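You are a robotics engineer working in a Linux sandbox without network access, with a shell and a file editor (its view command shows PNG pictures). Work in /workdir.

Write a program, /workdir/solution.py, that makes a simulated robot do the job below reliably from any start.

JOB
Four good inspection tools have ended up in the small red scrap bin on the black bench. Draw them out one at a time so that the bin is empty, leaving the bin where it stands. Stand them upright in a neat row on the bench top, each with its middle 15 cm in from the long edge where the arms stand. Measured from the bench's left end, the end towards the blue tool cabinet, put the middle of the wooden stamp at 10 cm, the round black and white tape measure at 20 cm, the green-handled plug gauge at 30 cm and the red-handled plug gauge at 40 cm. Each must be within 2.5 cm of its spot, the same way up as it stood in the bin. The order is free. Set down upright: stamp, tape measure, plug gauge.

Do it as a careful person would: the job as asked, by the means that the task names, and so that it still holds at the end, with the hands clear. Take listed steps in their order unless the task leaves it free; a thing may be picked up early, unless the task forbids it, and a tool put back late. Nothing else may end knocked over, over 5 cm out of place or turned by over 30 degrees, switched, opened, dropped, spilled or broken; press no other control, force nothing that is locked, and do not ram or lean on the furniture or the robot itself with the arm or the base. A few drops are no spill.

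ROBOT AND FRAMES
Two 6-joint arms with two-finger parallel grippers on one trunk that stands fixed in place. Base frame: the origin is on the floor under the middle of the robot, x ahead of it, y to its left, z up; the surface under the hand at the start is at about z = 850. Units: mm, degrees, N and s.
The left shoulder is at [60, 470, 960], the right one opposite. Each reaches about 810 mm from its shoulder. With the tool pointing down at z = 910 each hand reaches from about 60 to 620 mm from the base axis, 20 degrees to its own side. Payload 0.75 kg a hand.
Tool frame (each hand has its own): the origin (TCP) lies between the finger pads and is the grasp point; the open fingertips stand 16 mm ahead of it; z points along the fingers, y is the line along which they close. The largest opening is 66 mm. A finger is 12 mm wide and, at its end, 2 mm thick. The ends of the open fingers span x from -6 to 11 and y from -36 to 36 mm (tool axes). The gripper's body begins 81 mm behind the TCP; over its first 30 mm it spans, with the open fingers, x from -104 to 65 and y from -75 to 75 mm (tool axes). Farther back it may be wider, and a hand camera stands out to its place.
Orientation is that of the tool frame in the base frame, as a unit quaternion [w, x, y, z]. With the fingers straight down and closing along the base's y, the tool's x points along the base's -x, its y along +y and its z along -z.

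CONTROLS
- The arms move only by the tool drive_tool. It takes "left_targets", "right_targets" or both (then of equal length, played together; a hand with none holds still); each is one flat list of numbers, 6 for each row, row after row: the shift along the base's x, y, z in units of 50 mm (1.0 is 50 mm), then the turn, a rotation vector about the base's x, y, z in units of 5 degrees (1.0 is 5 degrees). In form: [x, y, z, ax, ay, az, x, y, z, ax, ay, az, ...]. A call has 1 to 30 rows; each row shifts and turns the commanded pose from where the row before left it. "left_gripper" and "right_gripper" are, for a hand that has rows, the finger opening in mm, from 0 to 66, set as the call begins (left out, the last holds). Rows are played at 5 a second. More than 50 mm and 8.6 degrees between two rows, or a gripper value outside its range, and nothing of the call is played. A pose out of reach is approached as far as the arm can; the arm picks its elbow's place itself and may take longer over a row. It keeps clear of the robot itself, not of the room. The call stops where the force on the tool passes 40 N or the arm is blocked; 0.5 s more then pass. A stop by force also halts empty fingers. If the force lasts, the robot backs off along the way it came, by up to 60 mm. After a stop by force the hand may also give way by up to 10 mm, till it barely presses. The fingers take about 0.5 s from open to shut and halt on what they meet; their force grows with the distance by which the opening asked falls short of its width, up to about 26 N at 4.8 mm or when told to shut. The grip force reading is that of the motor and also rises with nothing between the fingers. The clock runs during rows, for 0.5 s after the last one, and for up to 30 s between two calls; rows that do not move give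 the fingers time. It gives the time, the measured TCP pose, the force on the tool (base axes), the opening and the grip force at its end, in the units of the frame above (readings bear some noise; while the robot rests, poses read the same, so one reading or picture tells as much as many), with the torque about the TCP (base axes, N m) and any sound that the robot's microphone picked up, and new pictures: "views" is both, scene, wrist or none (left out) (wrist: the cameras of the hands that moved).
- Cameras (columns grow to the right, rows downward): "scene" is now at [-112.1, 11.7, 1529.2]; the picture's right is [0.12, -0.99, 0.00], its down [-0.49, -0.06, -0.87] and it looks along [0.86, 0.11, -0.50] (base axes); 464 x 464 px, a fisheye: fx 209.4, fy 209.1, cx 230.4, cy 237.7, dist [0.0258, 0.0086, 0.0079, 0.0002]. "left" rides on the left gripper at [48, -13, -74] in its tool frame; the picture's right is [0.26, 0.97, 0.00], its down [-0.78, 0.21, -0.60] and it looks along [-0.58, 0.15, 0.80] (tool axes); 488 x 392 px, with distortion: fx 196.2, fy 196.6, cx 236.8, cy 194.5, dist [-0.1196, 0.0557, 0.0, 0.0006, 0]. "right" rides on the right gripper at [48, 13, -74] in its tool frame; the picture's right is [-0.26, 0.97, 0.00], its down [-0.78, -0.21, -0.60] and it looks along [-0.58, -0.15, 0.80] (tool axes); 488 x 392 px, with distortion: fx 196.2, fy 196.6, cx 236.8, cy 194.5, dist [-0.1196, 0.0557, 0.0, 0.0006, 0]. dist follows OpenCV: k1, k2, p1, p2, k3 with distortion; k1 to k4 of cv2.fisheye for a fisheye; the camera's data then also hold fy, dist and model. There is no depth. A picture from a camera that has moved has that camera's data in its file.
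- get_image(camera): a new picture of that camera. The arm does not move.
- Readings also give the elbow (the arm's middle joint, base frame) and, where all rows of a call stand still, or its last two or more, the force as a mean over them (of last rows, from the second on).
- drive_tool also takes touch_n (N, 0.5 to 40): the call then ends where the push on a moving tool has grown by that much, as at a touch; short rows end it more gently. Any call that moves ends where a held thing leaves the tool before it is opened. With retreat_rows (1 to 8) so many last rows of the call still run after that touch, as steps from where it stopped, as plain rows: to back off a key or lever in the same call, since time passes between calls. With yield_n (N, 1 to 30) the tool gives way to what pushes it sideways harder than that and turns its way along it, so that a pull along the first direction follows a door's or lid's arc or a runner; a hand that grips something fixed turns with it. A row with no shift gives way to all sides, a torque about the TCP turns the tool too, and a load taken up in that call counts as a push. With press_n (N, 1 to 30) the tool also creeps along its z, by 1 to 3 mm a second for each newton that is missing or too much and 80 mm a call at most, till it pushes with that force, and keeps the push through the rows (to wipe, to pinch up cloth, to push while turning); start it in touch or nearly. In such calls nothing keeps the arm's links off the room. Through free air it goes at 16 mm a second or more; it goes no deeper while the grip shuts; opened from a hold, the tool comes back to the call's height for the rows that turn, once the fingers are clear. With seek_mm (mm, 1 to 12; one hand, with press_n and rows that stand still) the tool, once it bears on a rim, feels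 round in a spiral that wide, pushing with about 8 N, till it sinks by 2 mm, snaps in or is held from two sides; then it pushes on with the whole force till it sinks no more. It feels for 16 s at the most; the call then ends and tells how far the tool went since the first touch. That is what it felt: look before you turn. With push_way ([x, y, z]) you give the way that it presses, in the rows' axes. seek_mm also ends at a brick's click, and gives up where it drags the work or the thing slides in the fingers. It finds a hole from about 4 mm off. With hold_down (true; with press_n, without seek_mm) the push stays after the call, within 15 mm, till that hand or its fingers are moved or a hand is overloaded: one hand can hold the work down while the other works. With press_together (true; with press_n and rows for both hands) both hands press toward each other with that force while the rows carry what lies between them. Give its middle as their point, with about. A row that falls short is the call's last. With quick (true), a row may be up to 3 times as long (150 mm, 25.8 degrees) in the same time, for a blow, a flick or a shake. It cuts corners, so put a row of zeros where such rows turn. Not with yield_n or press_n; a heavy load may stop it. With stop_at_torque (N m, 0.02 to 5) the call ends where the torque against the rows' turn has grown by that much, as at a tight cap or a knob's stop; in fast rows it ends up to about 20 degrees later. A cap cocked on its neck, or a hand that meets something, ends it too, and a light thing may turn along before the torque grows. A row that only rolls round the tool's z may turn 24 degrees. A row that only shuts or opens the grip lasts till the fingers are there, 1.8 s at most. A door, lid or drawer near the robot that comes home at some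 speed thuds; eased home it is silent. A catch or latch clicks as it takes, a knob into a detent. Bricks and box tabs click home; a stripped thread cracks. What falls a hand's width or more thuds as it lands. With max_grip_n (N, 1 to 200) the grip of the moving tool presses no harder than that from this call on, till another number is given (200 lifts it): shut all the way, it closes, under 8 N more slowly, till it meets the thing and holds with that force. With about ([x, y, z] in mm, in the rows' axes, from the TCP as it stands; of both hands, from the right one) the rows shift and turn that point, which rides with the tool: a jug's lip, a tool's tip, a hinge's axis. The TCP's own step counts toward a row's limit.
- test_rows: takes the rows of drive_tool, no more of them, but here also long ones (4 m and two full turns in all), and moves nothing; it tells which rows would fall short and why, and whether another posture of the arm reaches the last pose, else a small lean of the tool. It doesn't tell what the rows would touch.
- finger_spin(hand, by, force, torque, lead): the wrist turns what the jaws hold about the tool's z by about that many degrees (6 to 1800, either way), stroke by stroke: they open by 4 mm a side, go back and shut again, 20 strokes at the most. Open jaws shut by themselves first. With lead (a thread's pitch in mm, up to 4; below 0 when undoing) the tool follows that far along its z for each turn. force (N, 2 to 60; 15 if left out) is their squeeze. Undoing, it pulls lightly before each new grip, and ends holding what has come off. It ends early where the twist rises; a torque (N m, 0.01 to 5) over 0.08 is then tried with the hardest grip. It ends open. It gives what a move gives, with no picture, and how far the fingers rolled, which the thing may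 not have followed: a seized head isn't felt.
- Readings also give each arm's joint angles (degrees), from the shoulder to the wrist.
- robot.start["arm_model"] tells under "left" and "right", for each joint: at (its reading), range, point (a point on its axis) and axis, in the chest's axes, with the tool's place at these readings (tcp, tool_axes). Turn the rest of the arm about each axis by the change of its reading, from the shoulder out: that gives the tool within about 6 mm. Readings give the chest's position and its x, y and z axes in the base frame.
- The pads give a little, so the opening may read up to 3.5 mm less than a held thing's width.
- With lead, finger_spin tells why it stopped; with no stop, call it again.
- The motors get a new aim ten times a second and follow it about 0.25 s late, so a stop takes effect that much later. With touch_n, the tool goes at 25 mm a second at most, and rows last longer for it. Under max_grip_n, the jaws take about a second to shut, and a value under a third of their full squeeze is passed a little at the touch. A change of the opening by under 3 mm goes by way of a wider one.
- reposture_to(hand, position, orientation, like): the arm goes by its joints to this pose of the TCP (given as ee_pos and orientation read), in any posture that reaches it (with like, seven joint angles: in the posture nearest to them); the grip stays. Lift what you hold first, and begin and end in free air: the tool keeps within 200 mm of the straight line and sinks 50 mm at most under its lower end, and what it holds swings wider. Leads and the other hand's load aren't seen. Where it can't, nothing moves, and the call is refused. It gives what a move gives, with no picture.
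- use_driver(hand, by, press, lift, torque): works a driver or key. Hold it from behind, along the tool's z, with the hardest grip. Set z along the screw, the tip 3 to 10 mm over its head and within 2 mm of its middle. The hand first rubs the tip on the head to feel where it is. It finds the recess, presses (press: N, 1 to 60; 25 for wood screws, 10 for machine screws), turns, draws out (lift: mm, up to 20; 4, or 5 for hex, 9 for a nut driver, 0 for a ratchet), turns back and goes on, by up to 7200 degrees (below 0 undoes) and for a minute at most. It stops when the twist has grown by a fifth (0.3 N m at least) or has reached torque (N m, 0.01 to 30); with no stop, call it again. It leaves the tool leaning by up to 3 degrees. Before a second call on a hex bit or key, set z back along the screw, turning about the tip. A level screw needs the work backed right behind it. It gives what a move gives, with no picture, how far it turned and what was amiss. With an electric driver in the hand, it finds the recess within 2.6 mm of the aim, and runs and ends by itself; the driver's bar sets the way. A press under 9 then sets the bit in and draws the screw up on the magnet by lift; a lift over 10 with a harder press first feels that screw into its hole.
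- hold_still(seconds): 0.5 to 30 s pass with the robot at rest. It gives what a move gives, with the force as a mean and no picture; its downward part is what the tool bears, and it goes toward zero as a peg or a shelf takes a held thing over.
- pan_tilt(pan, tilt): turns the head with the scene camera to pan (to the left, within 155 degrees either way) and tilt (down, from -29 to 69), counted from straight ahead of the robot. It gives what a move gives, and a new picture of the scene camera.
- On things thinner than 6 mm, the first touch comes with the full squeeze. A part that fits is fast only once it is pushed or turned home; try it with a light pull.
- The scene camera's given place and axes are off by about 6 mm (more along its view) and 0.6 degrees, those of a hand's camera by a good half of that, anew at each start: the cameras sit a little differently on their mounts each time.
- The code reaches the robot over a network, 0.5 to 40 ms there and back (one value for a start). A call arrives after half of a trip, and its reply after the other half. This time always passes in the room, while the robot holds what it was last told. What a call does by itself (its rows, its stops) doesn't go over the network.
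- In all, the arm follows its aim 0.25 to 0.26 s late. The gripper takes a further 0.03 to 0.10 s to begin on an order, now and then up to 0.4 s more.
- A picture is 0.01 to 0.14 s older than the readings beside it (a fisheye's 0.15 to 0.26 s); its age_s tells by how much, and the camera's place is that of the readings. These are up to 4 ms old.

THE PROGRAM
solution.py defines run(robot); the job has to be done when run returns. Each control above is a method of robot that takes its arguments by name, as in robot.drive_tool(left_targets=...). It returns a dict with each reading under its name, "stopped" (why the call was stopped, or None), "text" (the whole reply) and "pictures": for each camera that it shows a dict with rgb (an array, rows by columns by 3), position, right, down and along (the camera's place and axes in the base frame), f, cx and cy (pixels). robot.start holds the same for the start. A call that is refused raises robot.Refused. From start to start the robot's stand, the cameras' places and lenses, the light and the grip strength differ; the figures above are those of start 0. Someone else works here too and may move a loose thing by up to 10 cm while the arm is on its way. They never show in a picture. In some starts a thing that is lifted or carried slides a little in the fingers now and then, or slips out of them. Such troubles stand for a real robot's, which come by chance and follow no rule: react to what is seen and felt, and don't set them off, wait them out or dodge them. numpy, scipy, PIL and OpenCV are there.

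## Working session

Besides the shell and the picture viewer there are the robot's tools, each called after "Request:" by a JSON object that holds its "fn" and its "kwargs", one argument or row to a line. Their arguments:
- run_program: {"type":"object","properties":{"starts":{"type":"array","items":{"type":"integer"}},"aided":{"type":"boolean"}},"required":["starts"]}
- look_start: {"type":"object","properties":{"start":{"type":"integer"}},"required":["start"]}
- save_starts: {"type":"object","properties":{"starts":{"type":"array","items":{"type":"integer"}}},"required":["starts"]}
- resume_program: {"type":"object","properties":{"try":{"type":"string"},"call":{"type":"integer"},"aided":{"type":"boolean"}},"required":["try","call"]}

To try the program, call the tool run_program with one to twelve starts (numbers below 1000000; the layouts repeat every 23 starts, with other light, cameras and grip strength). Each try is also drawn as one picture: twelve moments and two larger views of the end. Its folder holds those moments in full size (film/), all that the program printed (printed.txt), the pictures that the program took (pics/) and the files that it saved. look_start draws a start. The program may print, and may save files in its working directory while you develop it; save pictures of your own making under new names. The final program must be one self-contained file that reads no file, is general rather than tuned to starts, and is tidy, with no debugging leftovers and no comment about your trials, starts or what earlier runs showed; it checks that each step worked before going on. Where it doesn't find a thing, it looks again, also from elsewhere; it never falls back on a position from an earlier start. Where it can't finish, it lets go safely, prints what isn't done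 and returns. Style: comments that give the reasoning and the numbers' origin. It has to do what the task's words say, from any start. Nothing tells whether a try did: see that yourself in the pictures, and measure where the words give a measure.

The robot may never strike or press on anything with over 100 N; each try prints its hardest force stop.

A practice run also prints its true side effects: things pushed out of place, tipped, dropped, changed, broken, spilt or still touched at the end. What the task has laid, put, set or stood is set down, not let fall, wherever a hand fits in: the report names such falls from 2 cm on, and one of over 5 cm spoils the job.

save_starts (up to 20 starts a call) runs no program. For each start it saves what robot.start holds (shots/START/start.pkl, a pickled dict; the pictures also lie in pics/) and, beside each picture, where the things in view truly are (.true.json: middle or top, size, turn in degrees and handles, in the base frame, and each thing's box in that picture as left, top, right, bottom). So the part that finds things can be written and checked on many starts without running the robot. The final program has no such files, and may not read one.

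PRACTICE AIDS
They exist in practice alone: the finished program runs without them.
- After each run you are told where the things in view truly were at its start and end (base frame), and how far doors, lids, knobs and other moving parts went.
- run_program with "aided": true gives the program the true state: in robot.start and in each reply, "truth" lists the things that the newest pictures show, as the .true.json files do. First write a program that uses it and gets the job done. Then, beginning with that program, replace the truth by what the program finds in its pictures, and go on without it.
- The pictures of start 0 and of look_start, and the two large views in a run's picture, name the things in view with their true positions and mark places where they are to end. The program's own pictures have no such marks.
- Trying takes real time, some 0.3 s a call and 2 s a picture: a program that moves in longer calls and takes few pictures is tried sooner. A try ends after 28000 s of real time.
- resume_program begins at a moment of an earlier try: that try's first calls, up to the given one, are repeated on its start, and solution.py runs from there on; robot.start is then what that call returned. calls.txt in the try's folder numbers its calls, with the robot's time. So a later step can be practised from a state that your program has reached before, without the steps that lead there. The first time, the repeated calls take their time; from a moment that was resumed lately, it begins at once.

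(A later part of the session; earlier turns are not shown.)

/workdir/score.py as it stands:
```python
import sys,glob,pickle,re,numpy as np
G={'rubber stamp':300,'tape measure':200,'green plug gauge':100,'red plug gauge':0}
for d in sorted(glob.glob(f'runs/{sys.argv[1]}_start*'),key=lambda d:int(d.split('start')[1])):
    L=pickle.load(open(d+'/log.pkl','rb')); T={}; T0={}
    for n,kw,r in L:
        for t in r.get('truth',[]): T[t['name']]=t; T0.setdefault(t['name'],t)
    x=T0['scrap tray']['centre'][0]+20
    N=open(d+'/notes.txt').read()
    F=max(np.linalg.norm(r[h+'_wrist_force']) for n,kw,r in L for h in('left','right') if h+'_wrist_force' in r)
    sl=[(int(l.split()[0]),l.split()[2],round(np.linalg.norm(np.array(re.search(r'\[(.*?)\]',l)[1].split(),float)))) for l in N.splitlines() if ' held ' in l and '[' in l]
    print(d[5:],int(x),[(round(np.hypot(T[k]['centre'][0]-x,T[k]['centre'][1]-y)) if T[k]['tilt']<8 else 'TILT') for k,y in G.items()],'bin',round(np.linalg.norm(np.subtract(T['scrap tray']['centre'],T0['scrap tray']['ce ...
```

Request:
{"fn": "run_program", "kwargs": {
  "starts": [25,26,27,28,29,30,31,32,33,34,35,36],
  "aided": true
}}

```text
start 25: the program ran to its end; ended at 452 s after 265 calls; force stops 0; side effects: none; picture: runs/013_start25/film.png
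truly, at the start (base frame, mm): rubber stamp middle [305.0, -170.0, 893.0], turned -90.0 degrees; bench front strip top [375.0, -450.0, 850.0], turned -90.0 degrees; tape measure middle [370.0, -170.0, 887.0], turned -90.0 degrees; green plug gauge middle [440.0, -140.0, 911.0], turned -90.0 degrees; red plug gauge middle [440.0, -200.0, 911.0], turned -90.0 degrees; scrap tray middle [380.0, -170.0, 912.0], turned -90.0 degrees; drilled flange middle [610.0, -100.0, 866.0], turned -145.0 degrees; scrubbing brush middle [597.0, -325.0, 892.0], turned 0.0 degrees; job card middle [580.0, 210.0, 851.0], turned -87.0 degrees
truly, at the end (base frame, mm): rubber stamp middle [403.0, 299.0, 889.0], turned 89.0 degrees; bench front strip top [375.0, -450.0, 850.0], turned -90.0 degrees; tape measure middle [401.0, 197.0, 883.0], turned -90.0 degrees; green plug gauge middle [401.0, 100.0, 907.0], turned -79.0 degrees; red plug gauge middle [397.0, -4.0, 907.0], turned 0.0 degrees; scrap tray middle [380.0, -170.0, 912.0], turned -90.0 degrees; scrubbing brush middle [597.0, -325.0, 892.0], turned 0.0 degrees; job card middle [580.0, 210.0, 851.0], turned -87.0 degrees; washer middle [625.0, 335.0, 851.0], turned -90.0 degrees; turned flange middle [610.0, -550.0, 866.0], turned -100.0 degrees
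truly, parts that move: parts scale tare button slides from 0 (shut) to 2 (open) mm: -0 at the start, -0 to -0 on the way, -0 at the end

start 26: the program ran to its end; ended at 446 s after 276 calls; force stops 0; side effects: none; picture: runs/013_start26/film.png
truly, at the start (base frame, mm): rubber stamp middle [355.0, -170.0, 893.0], turned -90.0 degrees; bench front strip top [425.0, -450.0, 850.0], turned -90.0 degrees; tape measure middle [420.0, -170.0, 887.0], turned -90.0 degrees; green plug gauge middle [490.0, -140.0, 911.0], turned -90.0 degrees; red plug gauge middle [490.0, -200.0, 911.0], turned -90.0 degrees; scrap tray middle [430.0, -170.0, 912.0], turned -90.0 degrees; job card middle [630.0, 210.0, 851.0], turned -87.0 degrees; drilled flange middle [660.0, -100.0, 866.0], turned -145.0 degrees; scrubbing brush middle [647.0, -325.0, 892.0], turned 0.0 degrees
truly, at the end (base frame, mm): rubber stamp middle [453.0, 301.0, 889.0], turned 89.0 degrees; bench front strip top [425.0, -450.0, 850.0], turned -90.0 degrees; tape measure middle [451.0, 201.0, 883.0], turned -89.0 degrees; green plug gauge middle [452.0, 99.0, 907.0], turned -103.0 degrees; red plug gauge middle [451.0, 1.0, 907.0], turned -29.0 degrees; scrap tray middle [430.0, -170.0, 912.0], turned -90.0 degrees
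truly, parts that move: parts scale tare button slides from 0 (shut) to 2 (open) mm: -0 at the start, -0 to -0 on the way, -0 at the end

start 27: the program ran to its end; ended at 385 s after 227 calls; force stops 0; side effects: none; picture: runs/013_start27/film.png
truly, at the start (base frame, mm): rubber stamp middle [255.0, -170.0, 893.0], turned -90.0 degrees; bench front strip top [325.0, -450.0, 850.0], turned -90.0 degrees; tape measure middle [320.0, -170.0, 887.0], turned -90.0 degrees; green plug gauge middle [390.0, -140.0, 911.0], turned -90.0 degrees; red plug gauge middle [390.0, -200.0, 911.0], turned -90.0 degrees; scrap tray middle [330.0, -170.0, 912.0], turned -90.0 degrees; drilled flange middle [560.0, -100.0, 866.0], turned -145.0 degrees; scrubbing brush middle [547.0, -325.0, 892.0], turned 0.0 degrees; job card middle [530.0, 210.0, 851.0], turned -87.0 degrees; bronze bush middle [700.0, -275.0, 864.0], turned -90.0 degrees; ink pad middle [718.0, -90.0, 858.0], turned -180.0 degrees
truly, at the end (base frame, mm): rubber stamp middle [351.0, 300.0, 889.0], turned 89.0 degrees; bench front strip top [325.0, -450.0, 850.0], turned -90.0 degrees; tape measure middle [349.0, 196.0, 883.0], turned -90.0 degrees; green plug gauge middle [346.0, 99.0, 907.0], turned -121.0 degrees; red plug gauge middle [349.0, -3.0, 907.0], turned -58.0 degrees; scrap tray middle [330.0, -170.0, 912.0], turned -90.0 degrees; scrubbing brush middle [547.0, -325.0, 892.0], turned 0.0 degrees; washer middle [575.0, 335.0, 851.0], turned -90.0 degrees; turned flange middle [560.0, -550.0, 866.0], turned -100.0 degrees; job card middle [530.0, 210.0, 851.0], turned -87.0 degrees
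truly, parts that move: parts scale tare button slides from 0 (shut) to 2 (open) mm: -0 at the start, -0 to -0 on the way, -0 at the end

start 28: the program ran to its end; ended at 389 s after 232 calls; force stops 0; side effects: none; picture: runs/013_start28/film.png
truly, at the start (base frame, mm): rubber stamp middle [305.0, -170.0, 893.0], turned -90.0 degrees; bench front strip top [375.0, -450.0, 850.0], turned -90.0 degrees; tape measure middle [370.0, -170.0, 887.0], turned -90.0 degrees; green plug gauge middle [440.0, -140.0, 911.0], turned -90.0 degrees; red plug gauge middle [440.0, -200.0, 911.0], turned -90.0 degrees; scrap tray middle [380.0, -170.0, 912.0], turned -90.0 degrees; job card middle [580.0, 210.0, 851.0], turned -87.0 degrees; drilled flange middle [610.0, -100.0, 866.0], turned -145.0 degrees; scrubbing brush middle [597.0, -325.0, 892.0], turned 0.0 degrees; bolt middle [695.0, 150.0, 857.0], turned -66.0 degrees
truly, at the end (base frame, mm): rubber stamp middle [403.0, 300.0, 889.0], turned 89.0 degrees; bench front strip top [375.0, -450.0, 850.0], turned -90.0 degrees; tape measure middle [403.0, 197.0, 883.0], turned -91.0 degrees; green plug gauge middle [400.0, 101.0, 907.0], turned -60.0 degrees; red plug gauge middle [401.0, 0.0, 907.0], turned -15.0 degrees; scrap tray middle [380.0, -170.0, 912.0], turned -90.0 degrees; scrubbing brush middle [597.0, -325.0, 892.0], turned 0.0 degrees; job card middle [580.0, 210.0, 851.0], turned -87.0 degrees; washer middle [625.0, 335.0, 851.0], turned -90.0 degrees
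truly, parts that move: parts scale tare button slides from 0 (shut) to 2 (open) mm: -0 at the start, -0 to -0 on the way, -0 at the end

start 29: the program ran to its end; ended at 433 s after 262 calls; force stops 0; side effects: none; picture: runs/013_start29/film.png
truly, at the start (base frame, mm): rubber stamp middle [355.0, -170.0, 893.0], turned -90.0 degrees; bench front strip top [425.0, -450.0, 850.0], turned -90.0 degrees; tape measure middle [420.0, -170.0, 887.0], turned -90.0 degrees; green plug gauge middle [490.0, -140.0, 911.0], turned -90.0 degrees; red plug gauge middle [490.0, -200.0, 911.0], turned -90.0 degrees; scrap tray middle [430.0, -170.0, 912.0], turned -90.0 degrees; drilled flange middle [660.0, -100.0, 866.0], turned -145.0 degrees; job card middle [630.0, 210.0, 851.0], turned -87.0 degrees
truly, at the end (base frame, mm): rubber stamp middle [457.0, 299.0, 889.0], turned 89.0 degrees; bench front strip top [425.0, -450.0, 850.0], turned -90.0 degrees; tape measure middle [452.0, 200.0, 883.0], turned -88.0 degrees; green plug gauge middle [451.0, 100.0, 907.0], turned -107.0 degrees; red plug gauge middle [449.0, -2.0, 907.0], turned -3.0 degrees; scrap tray middle [430.0, -170.0, 912.0], turned -90.0 degrees; scrubbing brush middle [647.0, -325.0, 892.0], turned 0.0 degrees
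truly, parts that move: parts scale tare button slides from 0 (shut) to 2 (open) mm: -0 at the start, -0 to -0 on the way, -0 at the end

start 30: the program ran to its end; ended at 386 s after 234 calls; force stops 0; side effects: none; picture: runs/013_start30/film.png
truly, at the start (base frame, mm): rubber stamp middle [255.0, -170.0, 893.0], turned -90.0 degrees; bench front strip top [325.0, -450.0, 850.0], turned -90.0 degrees; tape measure middle [320.0, -170.0, 887.0], turned -90.0 degrees; green plug gauge middle [390.0, -140.0, 911.0], turned -90.0 degrees; red plug gauge middle [390.0, -200.0, 911.0], turned -90.0 degrees; scrap tray middle [330.0, -170.0, 912.0], turned -90.0 degrees; drilled flange middle [560.0, -100.0, 866.0], turned -145.0 degrees; scrubbing brush middle [547.0, -325.0, 892.0], turned 0.0 degrees; job card middle [530.0, 210.0, 851.0], turned -87.0 degrees; bronze bush middle [700.0, -275.0, 864.0], turned -90.0 degrees; ink pad middle [718.0, -90.0, 858.0], turned -180.0 degrees; bolt middle [645.0, 150.0, 857.0], turned -66.0 degrees
truly, at the end (base frame, mm): rubber stamp middle [352.0, 296.0, 889.0], turned 89.0 degrees; bench front strip top [325.0, -450.0, 850.0], turned -90.0 degrees; tape measure middle [353.0, 201.0, 883.0], turned -88.0 degrees; green plug gauge middle [353.0, 100.0, 907.0], turned -59.0 degrees; red plug gauge middle [352.0, 2.0, 907.0], turned -59.0 degrees; scrap tray middle [330.0, -170.0, 912.0], turned -90.0 degrees; scrubbing brush middle [547.0, -325.0, 892.0], turned 0.0 degrees; turned flange middle [560.0, -550.0, 866.0], turned -100.0 degrees; washer middle [575.0, 335.0, 851.0], turned -90.0 degrees; job card middle [530.0, 210.0, 851.0], turned -87.0 degrees

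start 31: the program ran to its end; ended at 443 s after 260 calls; force stops 0; side effects: none; picture: runs/013_start31/film.png
truly, at the start (base frame, mm): rubber stamp middle [305.0, -170.0, 893.0], turned -90.0 degrees; bench front strip top [375.0, -450.0, 850.0], turned -90.0 degrees; tape measure middle [370.0, -170.0, 887.0], turned -90.0 degrees; green plug gauge middle [440.0, -140.0, 911.0], turned -90.0 degrees; red plug gauge middle [440.0, -200.0, 911.0], turned -90.0 degrees; scrap tray middle [380.0, -170.0, 912.0], turned -90.0 degrees; job card middle [580.0, 210.0, 851.0], turned -87.0 degrees; drilled flange middle [610.0, -100.0, 866.0], turned -145.0 degrees; bolt middle [695.0, 150.0, 857.0], turned -66.0 degrees; scrubbing brush middle [597.0, -325.0, 892.0], turned 0.0 degrees
truly, at the end (base frame, mm): rubber stamp middle [403.0, 300.0, 889.0], turned 90.0 degrees; bench front strip top [375.0, -450.0, 850.0], turned -90.0 degrees; tape measure middle [401.0, 201.0, 883.0], turned -89.0 degrees; green plug gauge middle [400.0, 101.0, 907.0], turned -77.0 degrees; red plug gauge middle [400.0, 1.0, 907.0], turned -16.0 degrees; scrap tray middle [380.0, -170.0, 912.0], turned -90.0 degrees; scrubbing brush middle [597.0, -325.0, 892.0], turned 0.0 degrees; turned flange middle [610.0, -550.0, 866.0], turned -100.0 degrees
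truly, parts that move: parts scale tare button slides from 0 (shut) to 2 (open) mm: -0 at the start, -0 to -0 on the way, -0 at the end

start 32: the program ran to its end; ended at 529 s after 296 calls; force stops 0; side effects: none; picture: runs/013_start32/film.png
truly, at the start (base frame, mm): rubber stamp middle [355.0, -170.0, 893.0], turned -90.0 degrees; bench front strip top [425.0, -450.0, 850.0], turned -90.0 degrees; tape measure middle [420.0, -170.0, 887.0], turned -90.0 degrees; green plug gauge middle [490.0, -140.0, 911.0], turned -90.0 degrees; red plug gauge middle [490.0, -200.0, 911.0], turned -90.0 degrees; scrap tray middle [430.0, -170.0, 912.0], turned -90.0 degrees; job card middle [630.0, 210.0, 851.0], turned -87.0 degrees
truly, at the end (base frame, mm): rubber stamp middle [458.0, 298.0, 889.0], turned 90.0 degrees; bench front strip top [425.0, -450.0, 850.0], turned -90.0 degrees; tape measure middle [453.0, 197.0, 883.0], turned 90.0 degrees; green plug gauge middle [449.0, 101.0, 907.0], turned -42.0 degrees; red plug gauge middle [450.0, 3.0, 907.0], turned -13.0 degrees; scrap tray middle [430.0, -170.0, 912.0], turned -90.0 degrees; scrubbing brush middle [647.0, -325.0, 892.0], turned 0.0 degrees
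truly, parts that move: parts scale tare button slides from 0 (shut) to 2 (open) mm: -0 at the start, -0 to -0 on the way, -0 at the end

start 33: the program ran to its end; ended at 394 s after 235 calls; force stops 0; side effects: none; picture: runs/013_start33/film.png
truly, at the start (base frame, mm): rubber stamp middle [255.0, -170.0, 893.0], turned -90.0 degrees; bench front strip top [325.0, -450.0, 850.0], turned -90.0 degrees; tape measure middle [320.0, -170.0, 887.0], turned -90.0 degrees; green plug gauge middle [390.0, -140.0, 911.0], turned -90.0 degrees; red plug gauge middle [390.0, -200.0, 911.0], turned -90.0 degrees; scrap tray middle [330.0, -170.0, 912.0], turned -90.0 degrees; drilled flange middle [560.0, -100.0, 866.0], turned -145.0 degrees; job card middle [530.0, 210.0, 851.0], turned -87.0 degrees; scrubbing brush middle [547.0, -325.0, 892.0], turned 0.0 degrees; bolt middle [645.0, 150.0, 857.0], turned -66.0 degrees; bolt middle [675.0, 85.0, 857.0], turned -128.0 degrees; bolt middle [715.0, 160.0, 857.0], turned -98.0 degrees; ink pad middle [718.0, -90.0, 858.0], turned 180.0 degrees; nut middle [700.0, 255.0, 853.0], turned -90.0 degrees; bronze bush middle [700.0, -275.0, 864.0], turned -90.0 degrees
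truly, at the end (base frame, mm): rubber stamp middle [353.0, 299.0, 889.0], turned 89.0 degrees; bench front strip top [325.0, -450.0, 850.0], turned -90.0 degrees; tape measure middle [349.0, 196.0, 883.0], turned -89.0 degrees; green plug gauge middle [351.0, 99.0, 907.0], turned -59.0 degrees; red plug gauge middle [352.0, -1.0, 907.0], turned -2.0 degrees; scrap tray middle [330.0, -170.0, 912.0], turned -90.0 degrees; scrubbing brush middle [547.0, -325.0, 892.0], turned 0.0 degrees; washer middle [575.0, 335.0, 851.0], turned -90.0 degrees; job card middle [530.0, 210.0, 851.0], turned -87.0 degrees; turned flange middle [560.0, -550.0, 866.0], turned -100.0 degrees
truly, parts that move: parts scale tare button slides from 0 (shut) to 2 (open) mm: -0 at the start, -0 to -0 on the way, -0 at the end

start 34: the program ran to its end; ended at 439 s after 261 calls; force stops 0; side effects: none; picture: runs/013_start34/film.png
truly, at the start (base frame, mm): rubber stamp middle [305.0, -170.0, 893.0], turned -90.0 degrees; bench front strip top [375.0, -450.0, 850.0], turned -90.0 degrees; tape measure middle [370.0, -170.0, 887.0], turned -90.0 degrees; green plug gauge middle [440.0, -140.0, 911.0], turned -90.0 degrees; red plug gauge middle [440.0, -200.0, 911.0], turned -90.0 degrees; scrap tray middle [380.0, -170.0, 912.0], turned -90.0 degrees; job card middle [580.0, 210.0, 851.0], turned -87.0 degrees; drilled flange middle [610.0, -100.0, 866.0], turned -145.0 degrees; scrubbing brush middle [597.0, -325.0, 892.0], turned 0.0 degrees
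truly, at the end (base frame, mm): rubber stamp middle [403.0, 297.0, 889.0], turned 89.0 degrees; bench front strip top [375.0, -450.0, 850.0], turned -90.0 degrees; tape measure middle [402.0, 196.0, 883.0], turned -90.0 degrees; green plug gauge middle [401.0, 98.0, 907.0], turned -84.0 degrees; red plug gauge middle [400.0, 2.0, 907.0], turned -15.0 degrees; scrap tray middle [380.0, -170.0, 912.0], turned -90.0 degrees; scrubbing brush middle [597.0, -325.0, 892.0], turned 0.0 degrees; job card middle [580.0, 210.0, 851.0], turned -87.0 degrees; washer middle [625.0, 335.0, 851.0], turned -90.0 degrees
truly, parts that move: parts scale tare button slides from 0 (shut) to 2 (open) mm: -0 at the start, -0 to -0 on the way, -0 at the end

start 35: the program ran to its end; ended at 431 s after 263 calls; force stops 0; side effects: none; picture: runs/013_start35/film.png
truly, at the start (base frame, mm): rubber stamp middle [355.0, -170.0, 893.0], turned -90.0 degrees; bench front strip top [425.0, -450.0, 850.0], turned -90.0 degrees; tape measure middle [420.0, -170.0, 887.0], turned -90.0 degrees; green plug gauge middle [490.0, -140.0, 911.0], turned -90.0 degrees; red plug gauge middle [490.0, -200.0, 911.0], turned -90.0 degrees; scrap tray middle [430.0, -170.0, 912.0], turned -90.0 degrees; job card middle [630.0, 210.0, 851.0], turned -87.0 degrees; drilled flange middle [660.0, -100.0, 866.0], turned -145.0 degrees
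truly, at the end (base frame, mm): rubber stamp middle [452.0, 299.0, 889.0], turned 88.0 degrees; bench front strip top [425.0, -450.0, 850.0], turned -90.0 degrees; tape measure middle [450.0, 195.0, 883.0], turned -90.0 degrees; green plug gauge middle [448.0, 101.0, 907.0], turned -104.0 degrees; red plug gauge middle [449.0, 2.0, 907.0], turned -16.0 degrees; scrap tray middle [430.0, -170.0, 912.0], turned -90.0 degrees; scrubbing brush middle [647.0, -325.0, 892.0], turned 0.0 degrees
truly, parts that move: parts scale tare button slides from 0 (shut) to 2 (open) mm: -0 at the start, -0 to -0 on the way, -0 at the end

start 36: the program ran to its end; ended at 398 s after 237 calls; force stops 0; side effects: none; picture: runs/013_start36/film.png
truly, at the start (base frame, mm): rubber stamp middle [255.0, -170.0, 893.0], turned -90.0 degrees; bench front strip top [325.0, -450.0, 850.0], turned -90.0 degrees; tape measure middle [320.0, -170.0, 887.0], turned -90.0 degrees; green plug gauge middle [390.0, -140.0, 911.0], turned -90.0 degrees; red plug gauge middle [390.0, -200.0, 911.0], turned -90.0 degrees; scrap tray middle [330.0, -170.0, 912.0], turned -90.0 degrees; job card middle [530.0, 210.0, 851.0], turned -87.0 degrees; drilled flange middle [560.0, -100.0, 866.0], turned -145.0 degrees; scrubbing brush middle [547.0, -325.0, 892.0], turned 0.0 degrees; bolt middle [645.0, 150.0, 857.0], turned -66.0 degrees; washer middle [575.0, 335.0, 851.0], turned -90.0 degrees; bolt middle [675.0, 85.0, 857.0], turned -128.0 degrees; nut middle [655.0, 275.0, 853.0], turned -30.0 degrees; bolt middle [715.0, 160.0, 857.0], turned -98.0 degrees; nut middle [700.0, 255.0, 853.0], turned -90.0 degrees
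truly, at the end (base frame, mm): rubber stamp middle [354.0, 297.0, 889.0], turned -89.0 degrees; bench front strip top [325.0, -450.0, 850.0], turned -90.0 degrees; tape measure middle [352.0, 200.0, 883.0], turned -89.0 degrees; green plug gauge middle [353.0, 99.0, 907.0], turned -103.0 degrees; red plug gauge middle [355.0, -1.0, 907.0], turned -40.0 degrees; scrap tray middle [330.0, -170.0, 912.0], turned -90.0 degrees; scrubbing brush middle [547.0, -325.0, 892.0], turned 0.0 degrees; turned flange middle [560.0, -550.0, 866.0], turned -100.0 degrees; washer middle [575.0, 335.0, 851.0], turned -90.0 degrees; job card middle [530.0, 210.0, 851.0], turned -87.0 degrees
truly, parts that move: parts scale tare button slides from 0 (shut) to 2 (open) mm: -0 at the start, -0 to -0 on the way, -0 at the end
```

```bash
cd /workdir; python3 score.py 013; python3 drops.py 013
```

```text
013_start25 400 [3, 3, 1, 5] bin 0 F 28 t 452 [(175, 'red', 14)]  [('265', 'Done:', ' the bin is empty and the four')]
013_start26 450 [3, 1, 2, 1] bin 0 F 32 t 446 []  [('276', 'Done:', ' the bin is empty and the four')]
013_start27 350 [1, 4, 4, 3] bin 0 F 34 t 384 []  [('227', 'Done:', ' the bin is empty and the four')]
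013_start28 400 [3, 4, 1, 1] bin 0 F 33 t 389 [(203, 'tape', 16)]  [('232', 'Done:', ' the bin is empty and the four')]
013_start29 450 [7, 2, 1, 2] bin 0 F 38 t 433 []  [('262', 'Done:', ' the bin is empty and the four')]
013_start30 350 [4, 3, 3, 3] bin 0 F 27 t 386 []  [('234', 'Done:', ' the bin is empty and the four')]
013_start31 400 [3, 1, 1, 1] bin 0 F 30 t 443 []  [('260', 'Done:', ' the bin is empty and the four')]
013_start32 450 [8, 4, 1, 3] bin 0 F 34 t 529 [(149, 'green', 31), (267, 'tape', 18)]  [('206', 'tape ', 'slip'), ('296', 'Done:', ' the bin is empty and the four')]
013_start33 350 [3, 4, 1, 2] bin 0 F 32 t 394 [(147, 'red', 25)]  [('235', 'Done:', ' the bin is empty and the four')]
013_start34 400 [4, 4, 2, 2] bin 0 F 30 t 439 [(116, 'green', 31)]  [('261', 'Done:', ' the bin is empty and the four')]
013_start35 450 [2, 5, 2, 2] bin 0 F 32 t 431 []  [('263', 'Done:', ' the bin is empty and the four')]
013_start36 350 [5, 2, 3, 5] bin 0 F 31 t 398 []  [('237', 'Done:', ' the bin is empty and the four')]
start32 0 206 tape  REAL [ 420 -172  992] -> ([415, -174, 887], 1) | 0 0.41 | ok
```

```bash
cd /workdir && wc -l src/*.py && cat src/10_base.py src/20_arm.py
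```

```text
   94 src/10_base.py
  166 src/20_arm.py
  161 src/30_view.py
   93 src/40_see.py
   58 src/42_bench.py
  107 src/45_things.py
  152 src/50_plan.py
  144 src/60_world.py
  326 src/70_job.py
 1301 total
import contextlib
import dataclasses
import functools
import itertools

import cv2
import numpy as np
from scipy.ndimage import maximum_filter1d
from scipy.spatial import ConvexHull
from scipy.spatial.transform import Rotation

# ---------------------------------------------------------------------------------------------
# Geometry. A pose is a 4 x 4 matrix in the base frame; lengths are in mm, angles in degrees.
# ---------------------------------------------------------------------------------------------

X, Y, Z = np.eye(3)
FINGERS_DOWN = np.diag([-1.0, 1.0, -1.0, 1.0])
BENCH_HEIGHT = 850.0  # as the task gives it; the pictures tell it more closely


def unit(v):
    return v / np.maximum(np.linalg.norm(v, axis=-1, keepdims=True), 1e-9)


def shift(by):
    pose = np.eye(4)
    pose[:3, 3] = by
    return pose


def turn(by, about=(0, 0, 0)):
    """The turn by a rotation vector about a point."""
    pose = np.eye(4)
    pose[:3, :3] = cv2.Rodrigues(np.radians(np.asarray(by, float)))[0]
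    pose[:3, 3] = about - pose[:3, :3] @ about
    return pose


def inverse(pose):
    return np.linalg.inv(pose)


def apply(pose, points):
    return np.asarray(points, float) @ pose[:3, :3].T + pose[:3, 3]


def difference(start, end):
    """The shift and the rotation vector (base axes) that lead from one pose to another."""
    rotation = Rotation.from_matrix(end[:3, :3] @ start[:3, :3].T)
    return end[:3, 3] - start[:3, 3], np.degrees(rotation.as_rotvec())


def moved(pose, by, turned=(0, 0, 0)):
    return shift(by) @ turn(turned, pose[:3, 3]) @ pose


def between(start, end, step_mm, step_deg):
    """Poses on the straight way from start (left out) to end, at most one step apart."""
    way, angle = difference(start, end)
    count = int(max(np.linalg.norm(way) / step_mm, np.linalg.norm(angle) / step_deg)) + 1
    return [moved(start, way * k / count, angle * k / count) for k in range(1, count + 1)]


def standing(place, yaw=0.0):
    return shift(place) @ turn(Z * yaw)


def hand_pose(stance):
    """A stance is a hand's x, y, z, yaw, lean and roll: fingers down, the hand camera facing the
    compass way yaw, the fingertips swung that way by lean, and to the left of it by roll."""
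    yaw, lean, roll = stance[3:]
    return standing(stance[:3], yaw) @ turn(-Y * lean) @ turn(X * roll) @ FINGERS_DOWN


def at_height(stance, z):
    return np.array([*stance[:2], z, *stance[3:]])


def heading(v):
    return np.degrees(np.arctan2(v[1], v[0]))


def angle_between(a, b):
    return np.degrees(np.arccos(np.clip(unit(a) @ unit(b), -1, 1)))


def wrap(angle, period=360):
    return (angle + period / 2) % period - period / 2


def grid(*axes):
    return np.array(list(itertools.product(*axes)), float)


# ---------------------------------------------------------------------------------------------
# The arms
# ---------------------------------------------------------------------------------------------


class Trouble(Exception):
    """A step has not worked; the message says which."""


class Stuck(Trouble):
    """A trouble that trying again will not mend before something else has changed."""


@contextlib.contextmanager
def reported(subject):
    """Prints a trouble and goes on after the block."""
    try:
        yield
    except Trouble as trouble:
        print(f"{subject}: {trouble}")


class Link:
    """The robot together with its latest readings."""

    def __init__(self, robot):
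        self.robot, self.reply = robot, robot.start

    def call(self, control, **arguments):
        try:
            self.reply = {**self.reply, **getattr(self.robot, control)(**arguments)}
        except self.robot.Refused as refusal:
            raise Trouble(f"{control} was refused: {refusal}") from refusal
        return self.reply


class Arm:
    """One arm, driven in true poses: its readings are corrected by the errors found for it."""

    # The errors, with their usual sizes: the zero of each joint (degrees), the sag of each joint
    # (degrees for 100 mm of lever of the hand's weight), the camera's shift and its turn.
    ERROR_SIZES = np.array([1.2, 0.5, 0.4, 2.5, 2.5, 2.5, 0.001, 0.04, 0.1, 0.15, 0.15, 0.001,
                            3.5, 3.5, 3.5, 0.3, 0.3, 0.3])
    # Shoulder to wrist is 606 mm stretched; near that, friction reads as nearly 40 N of force.
    SPAN = 592.0

    def __init__(self, link, name):
        self.link, self.name = link, name
        self.side = 1 if name == "left" else -1
        model = link.reply["arm_model"][name]
        shoulder, elbow, wrist = (np.array(model["point"][k]) for k in (1, 3, 5))
        self.shoulder = shoulder + np.round(link.reply["chest position"])
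        self.upper, self.fore = np.linalg.norm([elbow - shoulder, wrist - elbow], axis=1)
        self.hand = np.linalg.norm(model["tcp"] - wrist)
        self.errors = np.zeros(len(self.ERROR_SIZES))
        self.command = self.reading

    @property
    def reading(self):
        pose = shift(self.link.reply[self.name + "_ee_pos"])
        quaternion = self.link.reply[self.name + "_orientation"]
        pose[:3, :3] = Rotation.from_quat(np.roll(quaternion, -1)).as_matrix()
        return pose

    @property
    def pose(self):
        return self.correction(self.joints(self.reading), self.errors) @ self.reading

    @property
    def gap(self):
        return self.link.reply[self.name + "_finger_gap"]

    def bend(self, pose):
        """Where elbow and wrist are for a pose, with the elbow up, and the elbow's axis."""
        wrist = pose[:3, 3] - self.hand * pose[:3, 2]
        out = wrist - self.shoulder
        span = min(np.linalg.norm(out), self.upper + self.fore - 0.1)
        along = (span ** 2 + self.upper ** 2 - self.fore ** 2) / (2 * span)
        out = unit(out)
        up = unit(Z - out[2] * out)
        elbow = self.shoulder + along * out + np.sqrt(max(self.upper ** 2 - along ** 2, 0)) * up
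        return elbow, wrist, unit(np.array([-out[1], out[0], 0]))

    def spare_reach(self, pose):
        """How far inside the arm's limits a pose is (mm; a degree at the wrist counts as 4). The
        wrist bends up to 126 degrees; when it is nearly straight, its two rolls whip round."""
        elbow, wrist, level = self.bend(pose)
        bent = angle_between(wrist - elbow, pose[:3, 2])
        hinge = np.cross(wrist - elbow, pose[:3, 2])
        degrees = min(122 - bent, bent - 20, 80 - angle_between(hinge, level),
                      165 - angle_between(hinge, pose[:3, 1]))
        return min(self.SPAN - np.linalg.norm(wrist - self.shoulder), 4 * degrees)

    def stance(self, pose):
        """The stance of a pose, with a yaw that the wrist reaches without winding up."""
        out = heading(pose[:3, 3] - self.shoulder)
        tilts = np.degrees([np.arcsin(-pose[2, 0]), np.arctan2(pose[2, 1], -pose[2, 2])])
        return np.array([*pose[:3, 3], out + wrap(heading(-pose[:3, 0]) - out), *tilts])

    def joints(self, pose):
        """Each joint's axis, a point on it, and the lever of the hand's weight about it."""
        elbow, wrist, level = self.bend(pose)
        forearm, fingers = unit(wrist - elbow), pose[:3, 2]
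        axes = np.array([Z, level, level, forearm, unit(np.cross(forearm, fingers)), fingers])
        points = np.array([self.shoulder, self.shoulder, elbow, wrist, wrist, wrist])
        weight = apply(pose, [-10, 0, -110])  # the middle of the gripper's body
        return axes, points, np.sum(np.cross(weight - points, -Z) * axes, axis=1) / 100

    @staticmethod
    def correction(joints, errors):
        """The motion that takes the hand from where it is read to where it truly is."""
        axes, points, levers = joints
        motion = np.eye(4)
        for axis, point, angle in zip(axes, points, errors[:6] + errors[6:12] * levers):
            motion = motion @ turn(axis * angle, point)
        return motion

    def reading_for(self, pose):
        return inverse(self.correction(self.joints(pose), self.errors)) @ pose

    def drive(self, commands, **options):
        """Plays one row for each commanded pose."""
        for first in range(0, len(commands), 30):
            rows = []
            for command in commands[first:first + 30]:
                way, angle = difference(self.command, command)
                rows += [round(float(number), 5) for number in (*way / 50, *angle / 5)]
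                self.command = command
            reply = self.link.call("drive_tool", **{self.name + "_targets": rows}, **options)
            if reply["stopped"] or "out of reach" in reply["text"]:
                self.command = self.reading  # the robot has cut its command back to about here
            if reply["stopped"]:
                raise Trouble(f"the {self.name} arm was stopped: {reply['stopped']}")

    def follow(self, stances, step):
        """Goes through true stances in straight lines, step mm a row at most."""
        commands = [self.command]
        for stance in stances:
            commands += between(commands[-1], self.reading_for(hand_pose(stance)), step, 8.0)
        self.drive(commands[1:])

    def nudge(self, by, turned=(0, 0, 0)):
        """Moves on from where the hand is, keeping the lag between command and hand."""
        self.drive(between(self.command, moved(self.command, by, turned), 12.0, 3.0))

    def settle(self, stance, across, upward, tries=3):
        """Goes straight to a stance and takes out the lag that friction leaves."""
        for _ in range(tries):
            way, angle = difference(self.pose, hand_pose(stance))
            level = abs(way[2]) < upward
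            if level and np.linalg.norm(way[:2]) < across and np.linalg.norm(angle) < 3.0:
                return
            # Friction holds the hand 10 mm above its command at most.
            if way[2] < 0 and self.reading[2, 3] - self.command[2, 3] > 20:
                raise Trouble(f"the {self.name} hand has come down on something")
            self.nudge(way * [0.9, 0.9, not level], 0.7 * angle)

    def set_gap(self, gap):
        self.drive([self.command] * 4, **{self.name + "_gripper": float(min(gap, 66))})

    def look(self):
        # A picture is older than the readings beside it, so the arm rests a moment for it.
        self.drive([self.command], views="wrist")
        return View(self.link.reply["pictures"][self.name], self)
```

```bash
cd /workdir && cat src/30_view.py src/40_see.py
```

```text
# ---------------------------------------------------------------------------------------------
# Pictures, and the calibration of the arms from them
# ---------------------------------------------------------------------------------------------


class View:
    """A picture with its camera's pose (x right, y down, z along the view)."""

    def __init__(self, picture, arm=None):
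        self.rgb, self.arm = np.asarray(picture["rgb"]), arm
        self.fisheye = picture["model"] == "fisheye"
        self.dist = np.array(picture["dist"], float)
        self.lens = np.array([[picture["f"], 0, picture["cx"]],
                              [0, picture["fy"], picture["cy"]], [0, 0, 1]])
        self.pose = shift(picture["position"])
        self.pose[:3, :3] = np.transpose([picture[k] for k in ("right", "down", "along")])
        smooth = cv2.GaussianBlur(np.float32(self.rgb), (0, 0), 0.6)
        # Fingers, bench and floor are grey and fill much of any picture: they give the colour cast.
        grey = smooth[(smooth.min(axis=2) > 0.5 * smooth.max(axis=2) + 5) & (smooth.max(axis=2) < 240)]
        cast = np.median(grey / grey.mean(axis=1, keepdims=True), axis=0)
        self.layers = np.dstack([smooth / cast, np.ones(self.rgb.shape[:2], np.float32)])
        if arm:
            self.reading, self.gap = arm.reading, arm.gap
            self.joints = arm.joints(self.reading)
            self.mount = inverse(self.reading) @ self.pose
            self.correct(arm.errors)
            free = np.ones(self.rgb.shape[:2], np.uint8)
            for side in (-1, 1):
                outline = self.project(apply(self.hand, finger_points(arm.gap, (side,))))[0]
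                cv2.fillConvexPoly(free, cv2.convexHull(outline.astype(np.int32)), 0)
            self.layers[..., 3] = free

    def unmasked(self):
        """The view for a thing that is held: that lies before the fingers, not behind them."""
        self.layers[..., 3] = 1
        return self

    def correct(self, errors):
        self.hand = Arm.correction(self.joints, errors) @ self.reading
        self.pose = self.hand @ shift(errors[12:15]) @ self.mount @ turn(errors[15:18])

    def rays(self, pixels):
        """Unit directions of pixels, in the camera's axes."""
        pixels = np.asarray(pixels, float).reshape(-1, 1, 2)
        if self.fisheye:
            flat = cv2.fisheye.undistortPoints(pixels, self.lens, self.dist)
        else:
            flat = cv2.undistortPointsIter(pixels, self.lens, self.dist, None, None, (3, 50, 1e-6))
        return unit(np.c_[flat[:, 0], np.ones(len(flat))])

    def project(self, points):
        """The pixels of points (any shape, last axis 3), and which of them are in the picture."""
        x, y, z = np.moveaxis((points - self.pose[:3, 3]) @ self.pose[:3, :3], -1, 0)
        off = np.hypot(x, y) + 1e-9
        ahead = z > 0.3 * off
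        if self.fisheye:
            angle = np.arctan2(off, z)
            scale = angle * np.polyval([*self.dist[::-1], 1], angle ** 2) / off
            u, v = x * scale, y * scale
        else:
            k1, k2, p1, p2, k3 = self.dist
            x, y = np.array([x, y]) / np.maximum(z, 0.3 * off)
            r2 = x * x + y * y
            scale = 1 + r2 * (k1 + r2 * (k2 + r2 * k3)) + 2 * (p1 * y + p2 * x)
            u, v = x * scale + p2 * r2, y * scale + p1 * r2
        u, v = self.lens[0, 0] * u + self.lens[0, 2], self.lens[1, 1] * v + self.lens[1, 2]
        rows, columns = self.rgb.shape[:2]
        return np.stack([u, v], -1), ahead & (u > 0) & (u < columns - 1) & (v > 0) & (v < rows - 1)

    def sample(self, points):
        """The colours at points (any shape), and which of the points no finger hides."""
        pixels, inside = self.project(points)
        count = inside.size
        flat = np.zeros((count // 1000 + 1, 1000, 2), np.float32)  # remap takes no long rows
        flat.reshape(-1, 2)[:count] = pixels.reshape(-1, 2)
        values = cv2.remap(self.layers, flat, None, cv2.INTER_LINEAR, None, cv2.BORDER_REPLICATE)
        values = values.reshape(-1, 4)[:count].reshape(*inside.shape, 4)
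        return values[..., :3], inside & (values[..., 3] > 0.99)


def features(view):
    """SIFT points of a view: pixels, rays and descriptors. They are sought in the picture, and
    again in the picture laid flat on the bench, where a scratch looks alike from all sides."""
    sift = cv2.SIFT_create(1000, 3, 0.008, 12, 1.4, enable_precise_upscale=True)

    def detect(rgb, free):
        # The square root brings out the scratches on the black bench.
        grey = np.sqrt(rgb.mean(axis=2) * 255).astype(np.uint8)
        points, looks = sift.detectAndCompute(grey, cv2.erode(np.uint8(free), np.ones((11, 11))))
        return np.reshape([p.pt for p in points], (-1, 2)), looks if points else np.zeros((0, 128))

    def on_bench(cells):
        flat = view.pose[:2, 3] + (cells - 270) * 1.5
        return np.concatenate([flat, np.full_like(flat[..., :1], BENCH_HEIGHT)], axis=-1)

    pixels, looks = detect(view.rgb, view.layers[..., 3])
    cells, more_looks = detect(*view.sample(on_bench(np.indices((540, 540)).T)))
    pixels = np.vstack([pixels, view.project(on_bench(cells))[0]])
    return pixels, view.rays(pixels), unit(np.sqrt(np.float32(np.vstack([looks, more_looks]))))


def matched_rays(first, second):
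    """The rays of those points that two views share and that fit one camera motion."""
    (pixels_a, rays_a, looks_a), (pixels_b, rays_b, looks_b) = first, second
    unlike = 1 - looks_a @ looks_b.T
    mate = unlike.argmin(axis=1)
    best, next_best = np.partition(unlike, 1, axis=1)[:, :2].T
    good = (unlike.argmin(axis=0)[mate] == np.arange(len(mate))) & (best < 0.64 * next_best)
    good &= np.linalg.norm(pixels_a - pixels_b[mate], axis=1) > 3  # what stands still is a finger
    a, b = rays_a[good], rays_b[mate[good]]
    if len(a) >= 12:
        fits = cv2.findEssentialMat(a[:, :2] / a[:, 2:], b[:, :2] / b[:, 2:], np.eye(3),
                                    cv2.RANSAC, 0.99, 0.008, 200)[1]  # 0.008 is 1.5 px
        if fits is not None and fits.sum() >= 12:
            return a[fits[:, 0] > 0], b[fits[:, 0] > 0]
    return a[:0], b[:0]


def calibrate(arms, views):
    """Finds the errors of both arms: those with which the two rays to each point that two views
    share meet. Returns the points where they meet."""
    found = [features(view) for view in views]
    pairs = list(itertools.combinations(range(len(views)), 2))
    matches = [matched_rays(found[i], found[j]) for i, j in pairs]
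    first, second = np.repeat(pairs, [len(a) for a, _ in matches], axis=0).T
    rays_a, rays_b = (np.vstack(rays) for rays in zip(*matches))

    def sight_lines(scaled):
        for arm, errors in zip(arms, scaled.reshape(len(arms), -1)):
            arm.errors = errors * Arm.ERROR_SIZES
        for view in views:
            view.correct(view.arm.errors)
        poses = np.array([view.pose for view in views])
        return (poses[first, :3, 3], np.einsum("nij,nj->ni", poses[first, :3, :3], rays_a),
                poses[second, :3, 3], np.einsum("nij,nj->ni", poses[second, :3, :3], rays_b))

    def misses(scaled):
        """By how many pixels each two rays miss one another."""
        from_a, a, from_b, b = sight_lines(scaled)
        across_a, across_b = np.cross(from_a - from_b, a), np.cross(from_a - from_b, b)
        size = np.sqrt(np.sum(across_a ** 2 + across_b ** 2, axis=1)) + 1e-9
        return views[0].lens[0, 0] * np.sum(across_a * b, axis=1) / size

    # Gauss-Newton steps. Each error is drawn to zero by its usual size, and false matches lose
    # their weight as the allowed miss shrinks to the half pixel that good matches have.
    scaled = np.zeros(len(arms) * len(Arm.ERROR_SIZES))
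    each = np.eye(len(scaled))
    for allowed in (10, 8, 5, 3, 2, 1.5, 1, 0.7, 0.5, 0.5, 0.5, 0.5):
        miss = misses(scaled)
        slopes = np.array([(misses(scaled + 1e-3 * one) - miss) / 1e-3 for one in each])
        weighted = slopes / (allowed ** 2 + miss ** 2)
        scaled -= np.linalg.solve(weighted @ slopes.T + each, weighted @ miss + scaled)

    good = abs(misses(scaled)) < 1
    from_a, a, from_b, b = (part[good] for part in sight_lines(scaled))
    normal = np.cross(a, b)
    spread = np.sum(normal ** 2, axis=1) + 1e-12
    depth = np.sum(np.cross(from_b - from_a, b) * normal, axis=1) / spread
    return (from_a + a * depth[:, None])[spread > 0.03]  # rays under 10 degrees apart: no depth


# ---------------------------------------------------------------------------------------------
# Finding things. A thing is a few convex parts of known colour; it is where their outlines,
# drawn into the pictures, have that colour inside and another one outside.
# ---------------------------------------------------------------------------------------------

# A colour: hue, how far the hue may be off, then the ranges of saturation and of brightness.
RED = (0, 14, 0.4, 2, 25, 999)
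GREEN = (140, 40, 0.25, 2, 20, 999)
WOOD = (32, 15, 0.3, 2, 25, 999)
WHITE = (0, 999, -1, 0.33, 110, 999)
BLACK = (0, 999, -1, 0.45, -99, 120)


def box(low, high):
    return grid(*zip(low, high))


def lathe(*rings, sides=16):
    """Corners of a round part about z, from pairs of a radius and a height."""
    angles = np.arange(sides) * 2 * np.pi / sides
    return np.array([[r * np.cos(a), r * np.sin(a), z] for r, z in rings for a in angles])


def likeness(rgb, colours):
    """How well each pixel has its colour, from 0 to 1."""
    hue, saturation, value = cv2.cvtColor(rgb[None], cv2.COLOR_RGB2HSV)[0].T
    middle, spread, palest, purest, darkest, brightest = colours.T
    margins = [(spread - abs(wrap(hue - middle))) / 8, (saturation - palest) / 0.2,
               (purest - saturation) / 0.2, (value - darkest) / 40, (brightest - value) / 40]
    return np.clip(np.min(margins, axis=0) + 0.5, 0, 1)


class Shape:
    def __init__(self, *parts, piece=6.0):
        """parts: pairs of corners and a colour. Their edges are cut into pieces."""
        pieces = []
        for corners, colour in parts:
            hull = ConvexHull(corners)
            for face, k in np.argwhere(hull.neighbors > np.arange(hull.nsimplex)[:, None]):
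                planes = hull.equations[[face, hull.neighbors[face, k]]]
                a, b = corners[np.delete(hull.simplices[face], k)]
                count = int(np.linalg.norm(b - a) / piece) + 1
                if planes[0, :3] @ planes[1, :3] < 0.999:
                    pieces += [(middle, (b - a) / count, middle - corners.mean(axis=0), planes, colour)
                               for middle in np.linspace(a, b, 2 * count + 1)[1::2]]
        self.middles, self.runs, self.outward, self.planes, self.colours = map(np.array, zip(*pieces))

    def outline(self, view, poses, slack):
        """For each pose, how much of the outline (mm) the view bears out and how much it sees."""
        eyes = np.einsum("nij,ni->nj", poses[:, :3, :3], view.pose[:3, 3] - poses[:, :3, 3])
        faced = [eyes @ side[:, :3].T > -side[:, 3] for side in self.planes.swapaxes(0, 1)]
        pose, piece = np.nonzero(faced[0] != faced[1])
        sight = eyes[pose] - self.middles[piece]
        across = np.cross(self.runs[piece], unit(sight))
        length = np.linalg.norm(across, axis=1)
        probe = slack + 1.3 * np.linalg.norm(sight, axis=1) / view.lens[0, 0]  # edges blur by 1.3 px
        probe *= np.sign(np.sum(across * self.outward[piece], axis=1))
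        points = self.middles[piece] + np.multiply.outer([-1, 1], unit(across) * probe[:, None])
        points = np.einsum("nij,snj->sni", poses[pose, :3, :3], points) + poses[pose, :3, 3]
        (inside, outside), free = view.sample(points)
        contrast = np.linalg.norm(np.sqrt(inside) - np.sqrt(outside), axis=1)
        unblurred = np.maximum(1.25 * inside - 0.25 * outside, 0)
        borne = likeness(unblurred, self.colours[piece]) * contrast ** 2 / (contrast ** 2 + 2 + contrast)
        black = self.colours[piece, 5] == BLACK[5]  # grey passes for black, but not beside darker grey
        borne[black & (inside.max(axis=1) > outside.max(axis=1))] = 0
        length *= free.all(axis=0)
        return [np.bincount(pose, share, len(poses)) for share in (borne * length, length)]

    def rate(self, views, poses, slack=0.0):
        batches = np.array_split(poses, len(poses) // 1000 + 1)
        return sum(np.hstack([self.outline(view, batch, slack) for batch in batches])
                   for view in views)

    def fit(self, views, seeds, freedoms, step, doubt=lambda poses: 0):
        """The pose that fits best, and the share of its outline that is borne out.
        seeds: poses to begin from, step mm apart. freedoms: rows of a shift and a turn (base axes)
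        that each move the outline by about 1 mm. doubt: what speaks against poses, in mm of outline."""
        chance = np.random.default_rng(0)
        poses = np.array(seeds)
        # Round by round, fewer of the best poses are kept and they are shaken less.
        for slack, keep, spread in zip((0.5, 0.25, 0.1, 0.05, 0, 0, 0, 0, 0, 0, 0),
                                       (30, 20, 12, 8, 5, 4, 3, 2, 1, 1, 1),
                                       (0.5, 0.5, 0.5, 0.35, 0.25, 0.18, 0.12, 0.08, 0.05, 0.03, 0)):
            borne, seen = self.rate(views, poses, slack * step)
            best = np.argsort(0.2 * seen - borne + doubt(poses))[:keep]  # chance bears out a fifth
            poses = poses[np.resize(best, 10 * len(freedoms) * (4 + keep))]
            motion = chance.normal(0, spread * step, (len(poses), len(freedoms))) @ freedoms
            motion[:len(best)] = 0
            poses[:, :3, 3] += motion[:, :3]
            poses[:, :3, :3] = Rotation.from_rotvec(motion[:, 3:], True).as_matrix() @ poses[:, :3, :3]
        return poses[0], borne[best[0]] / max(seen[best[0]], 150)
```

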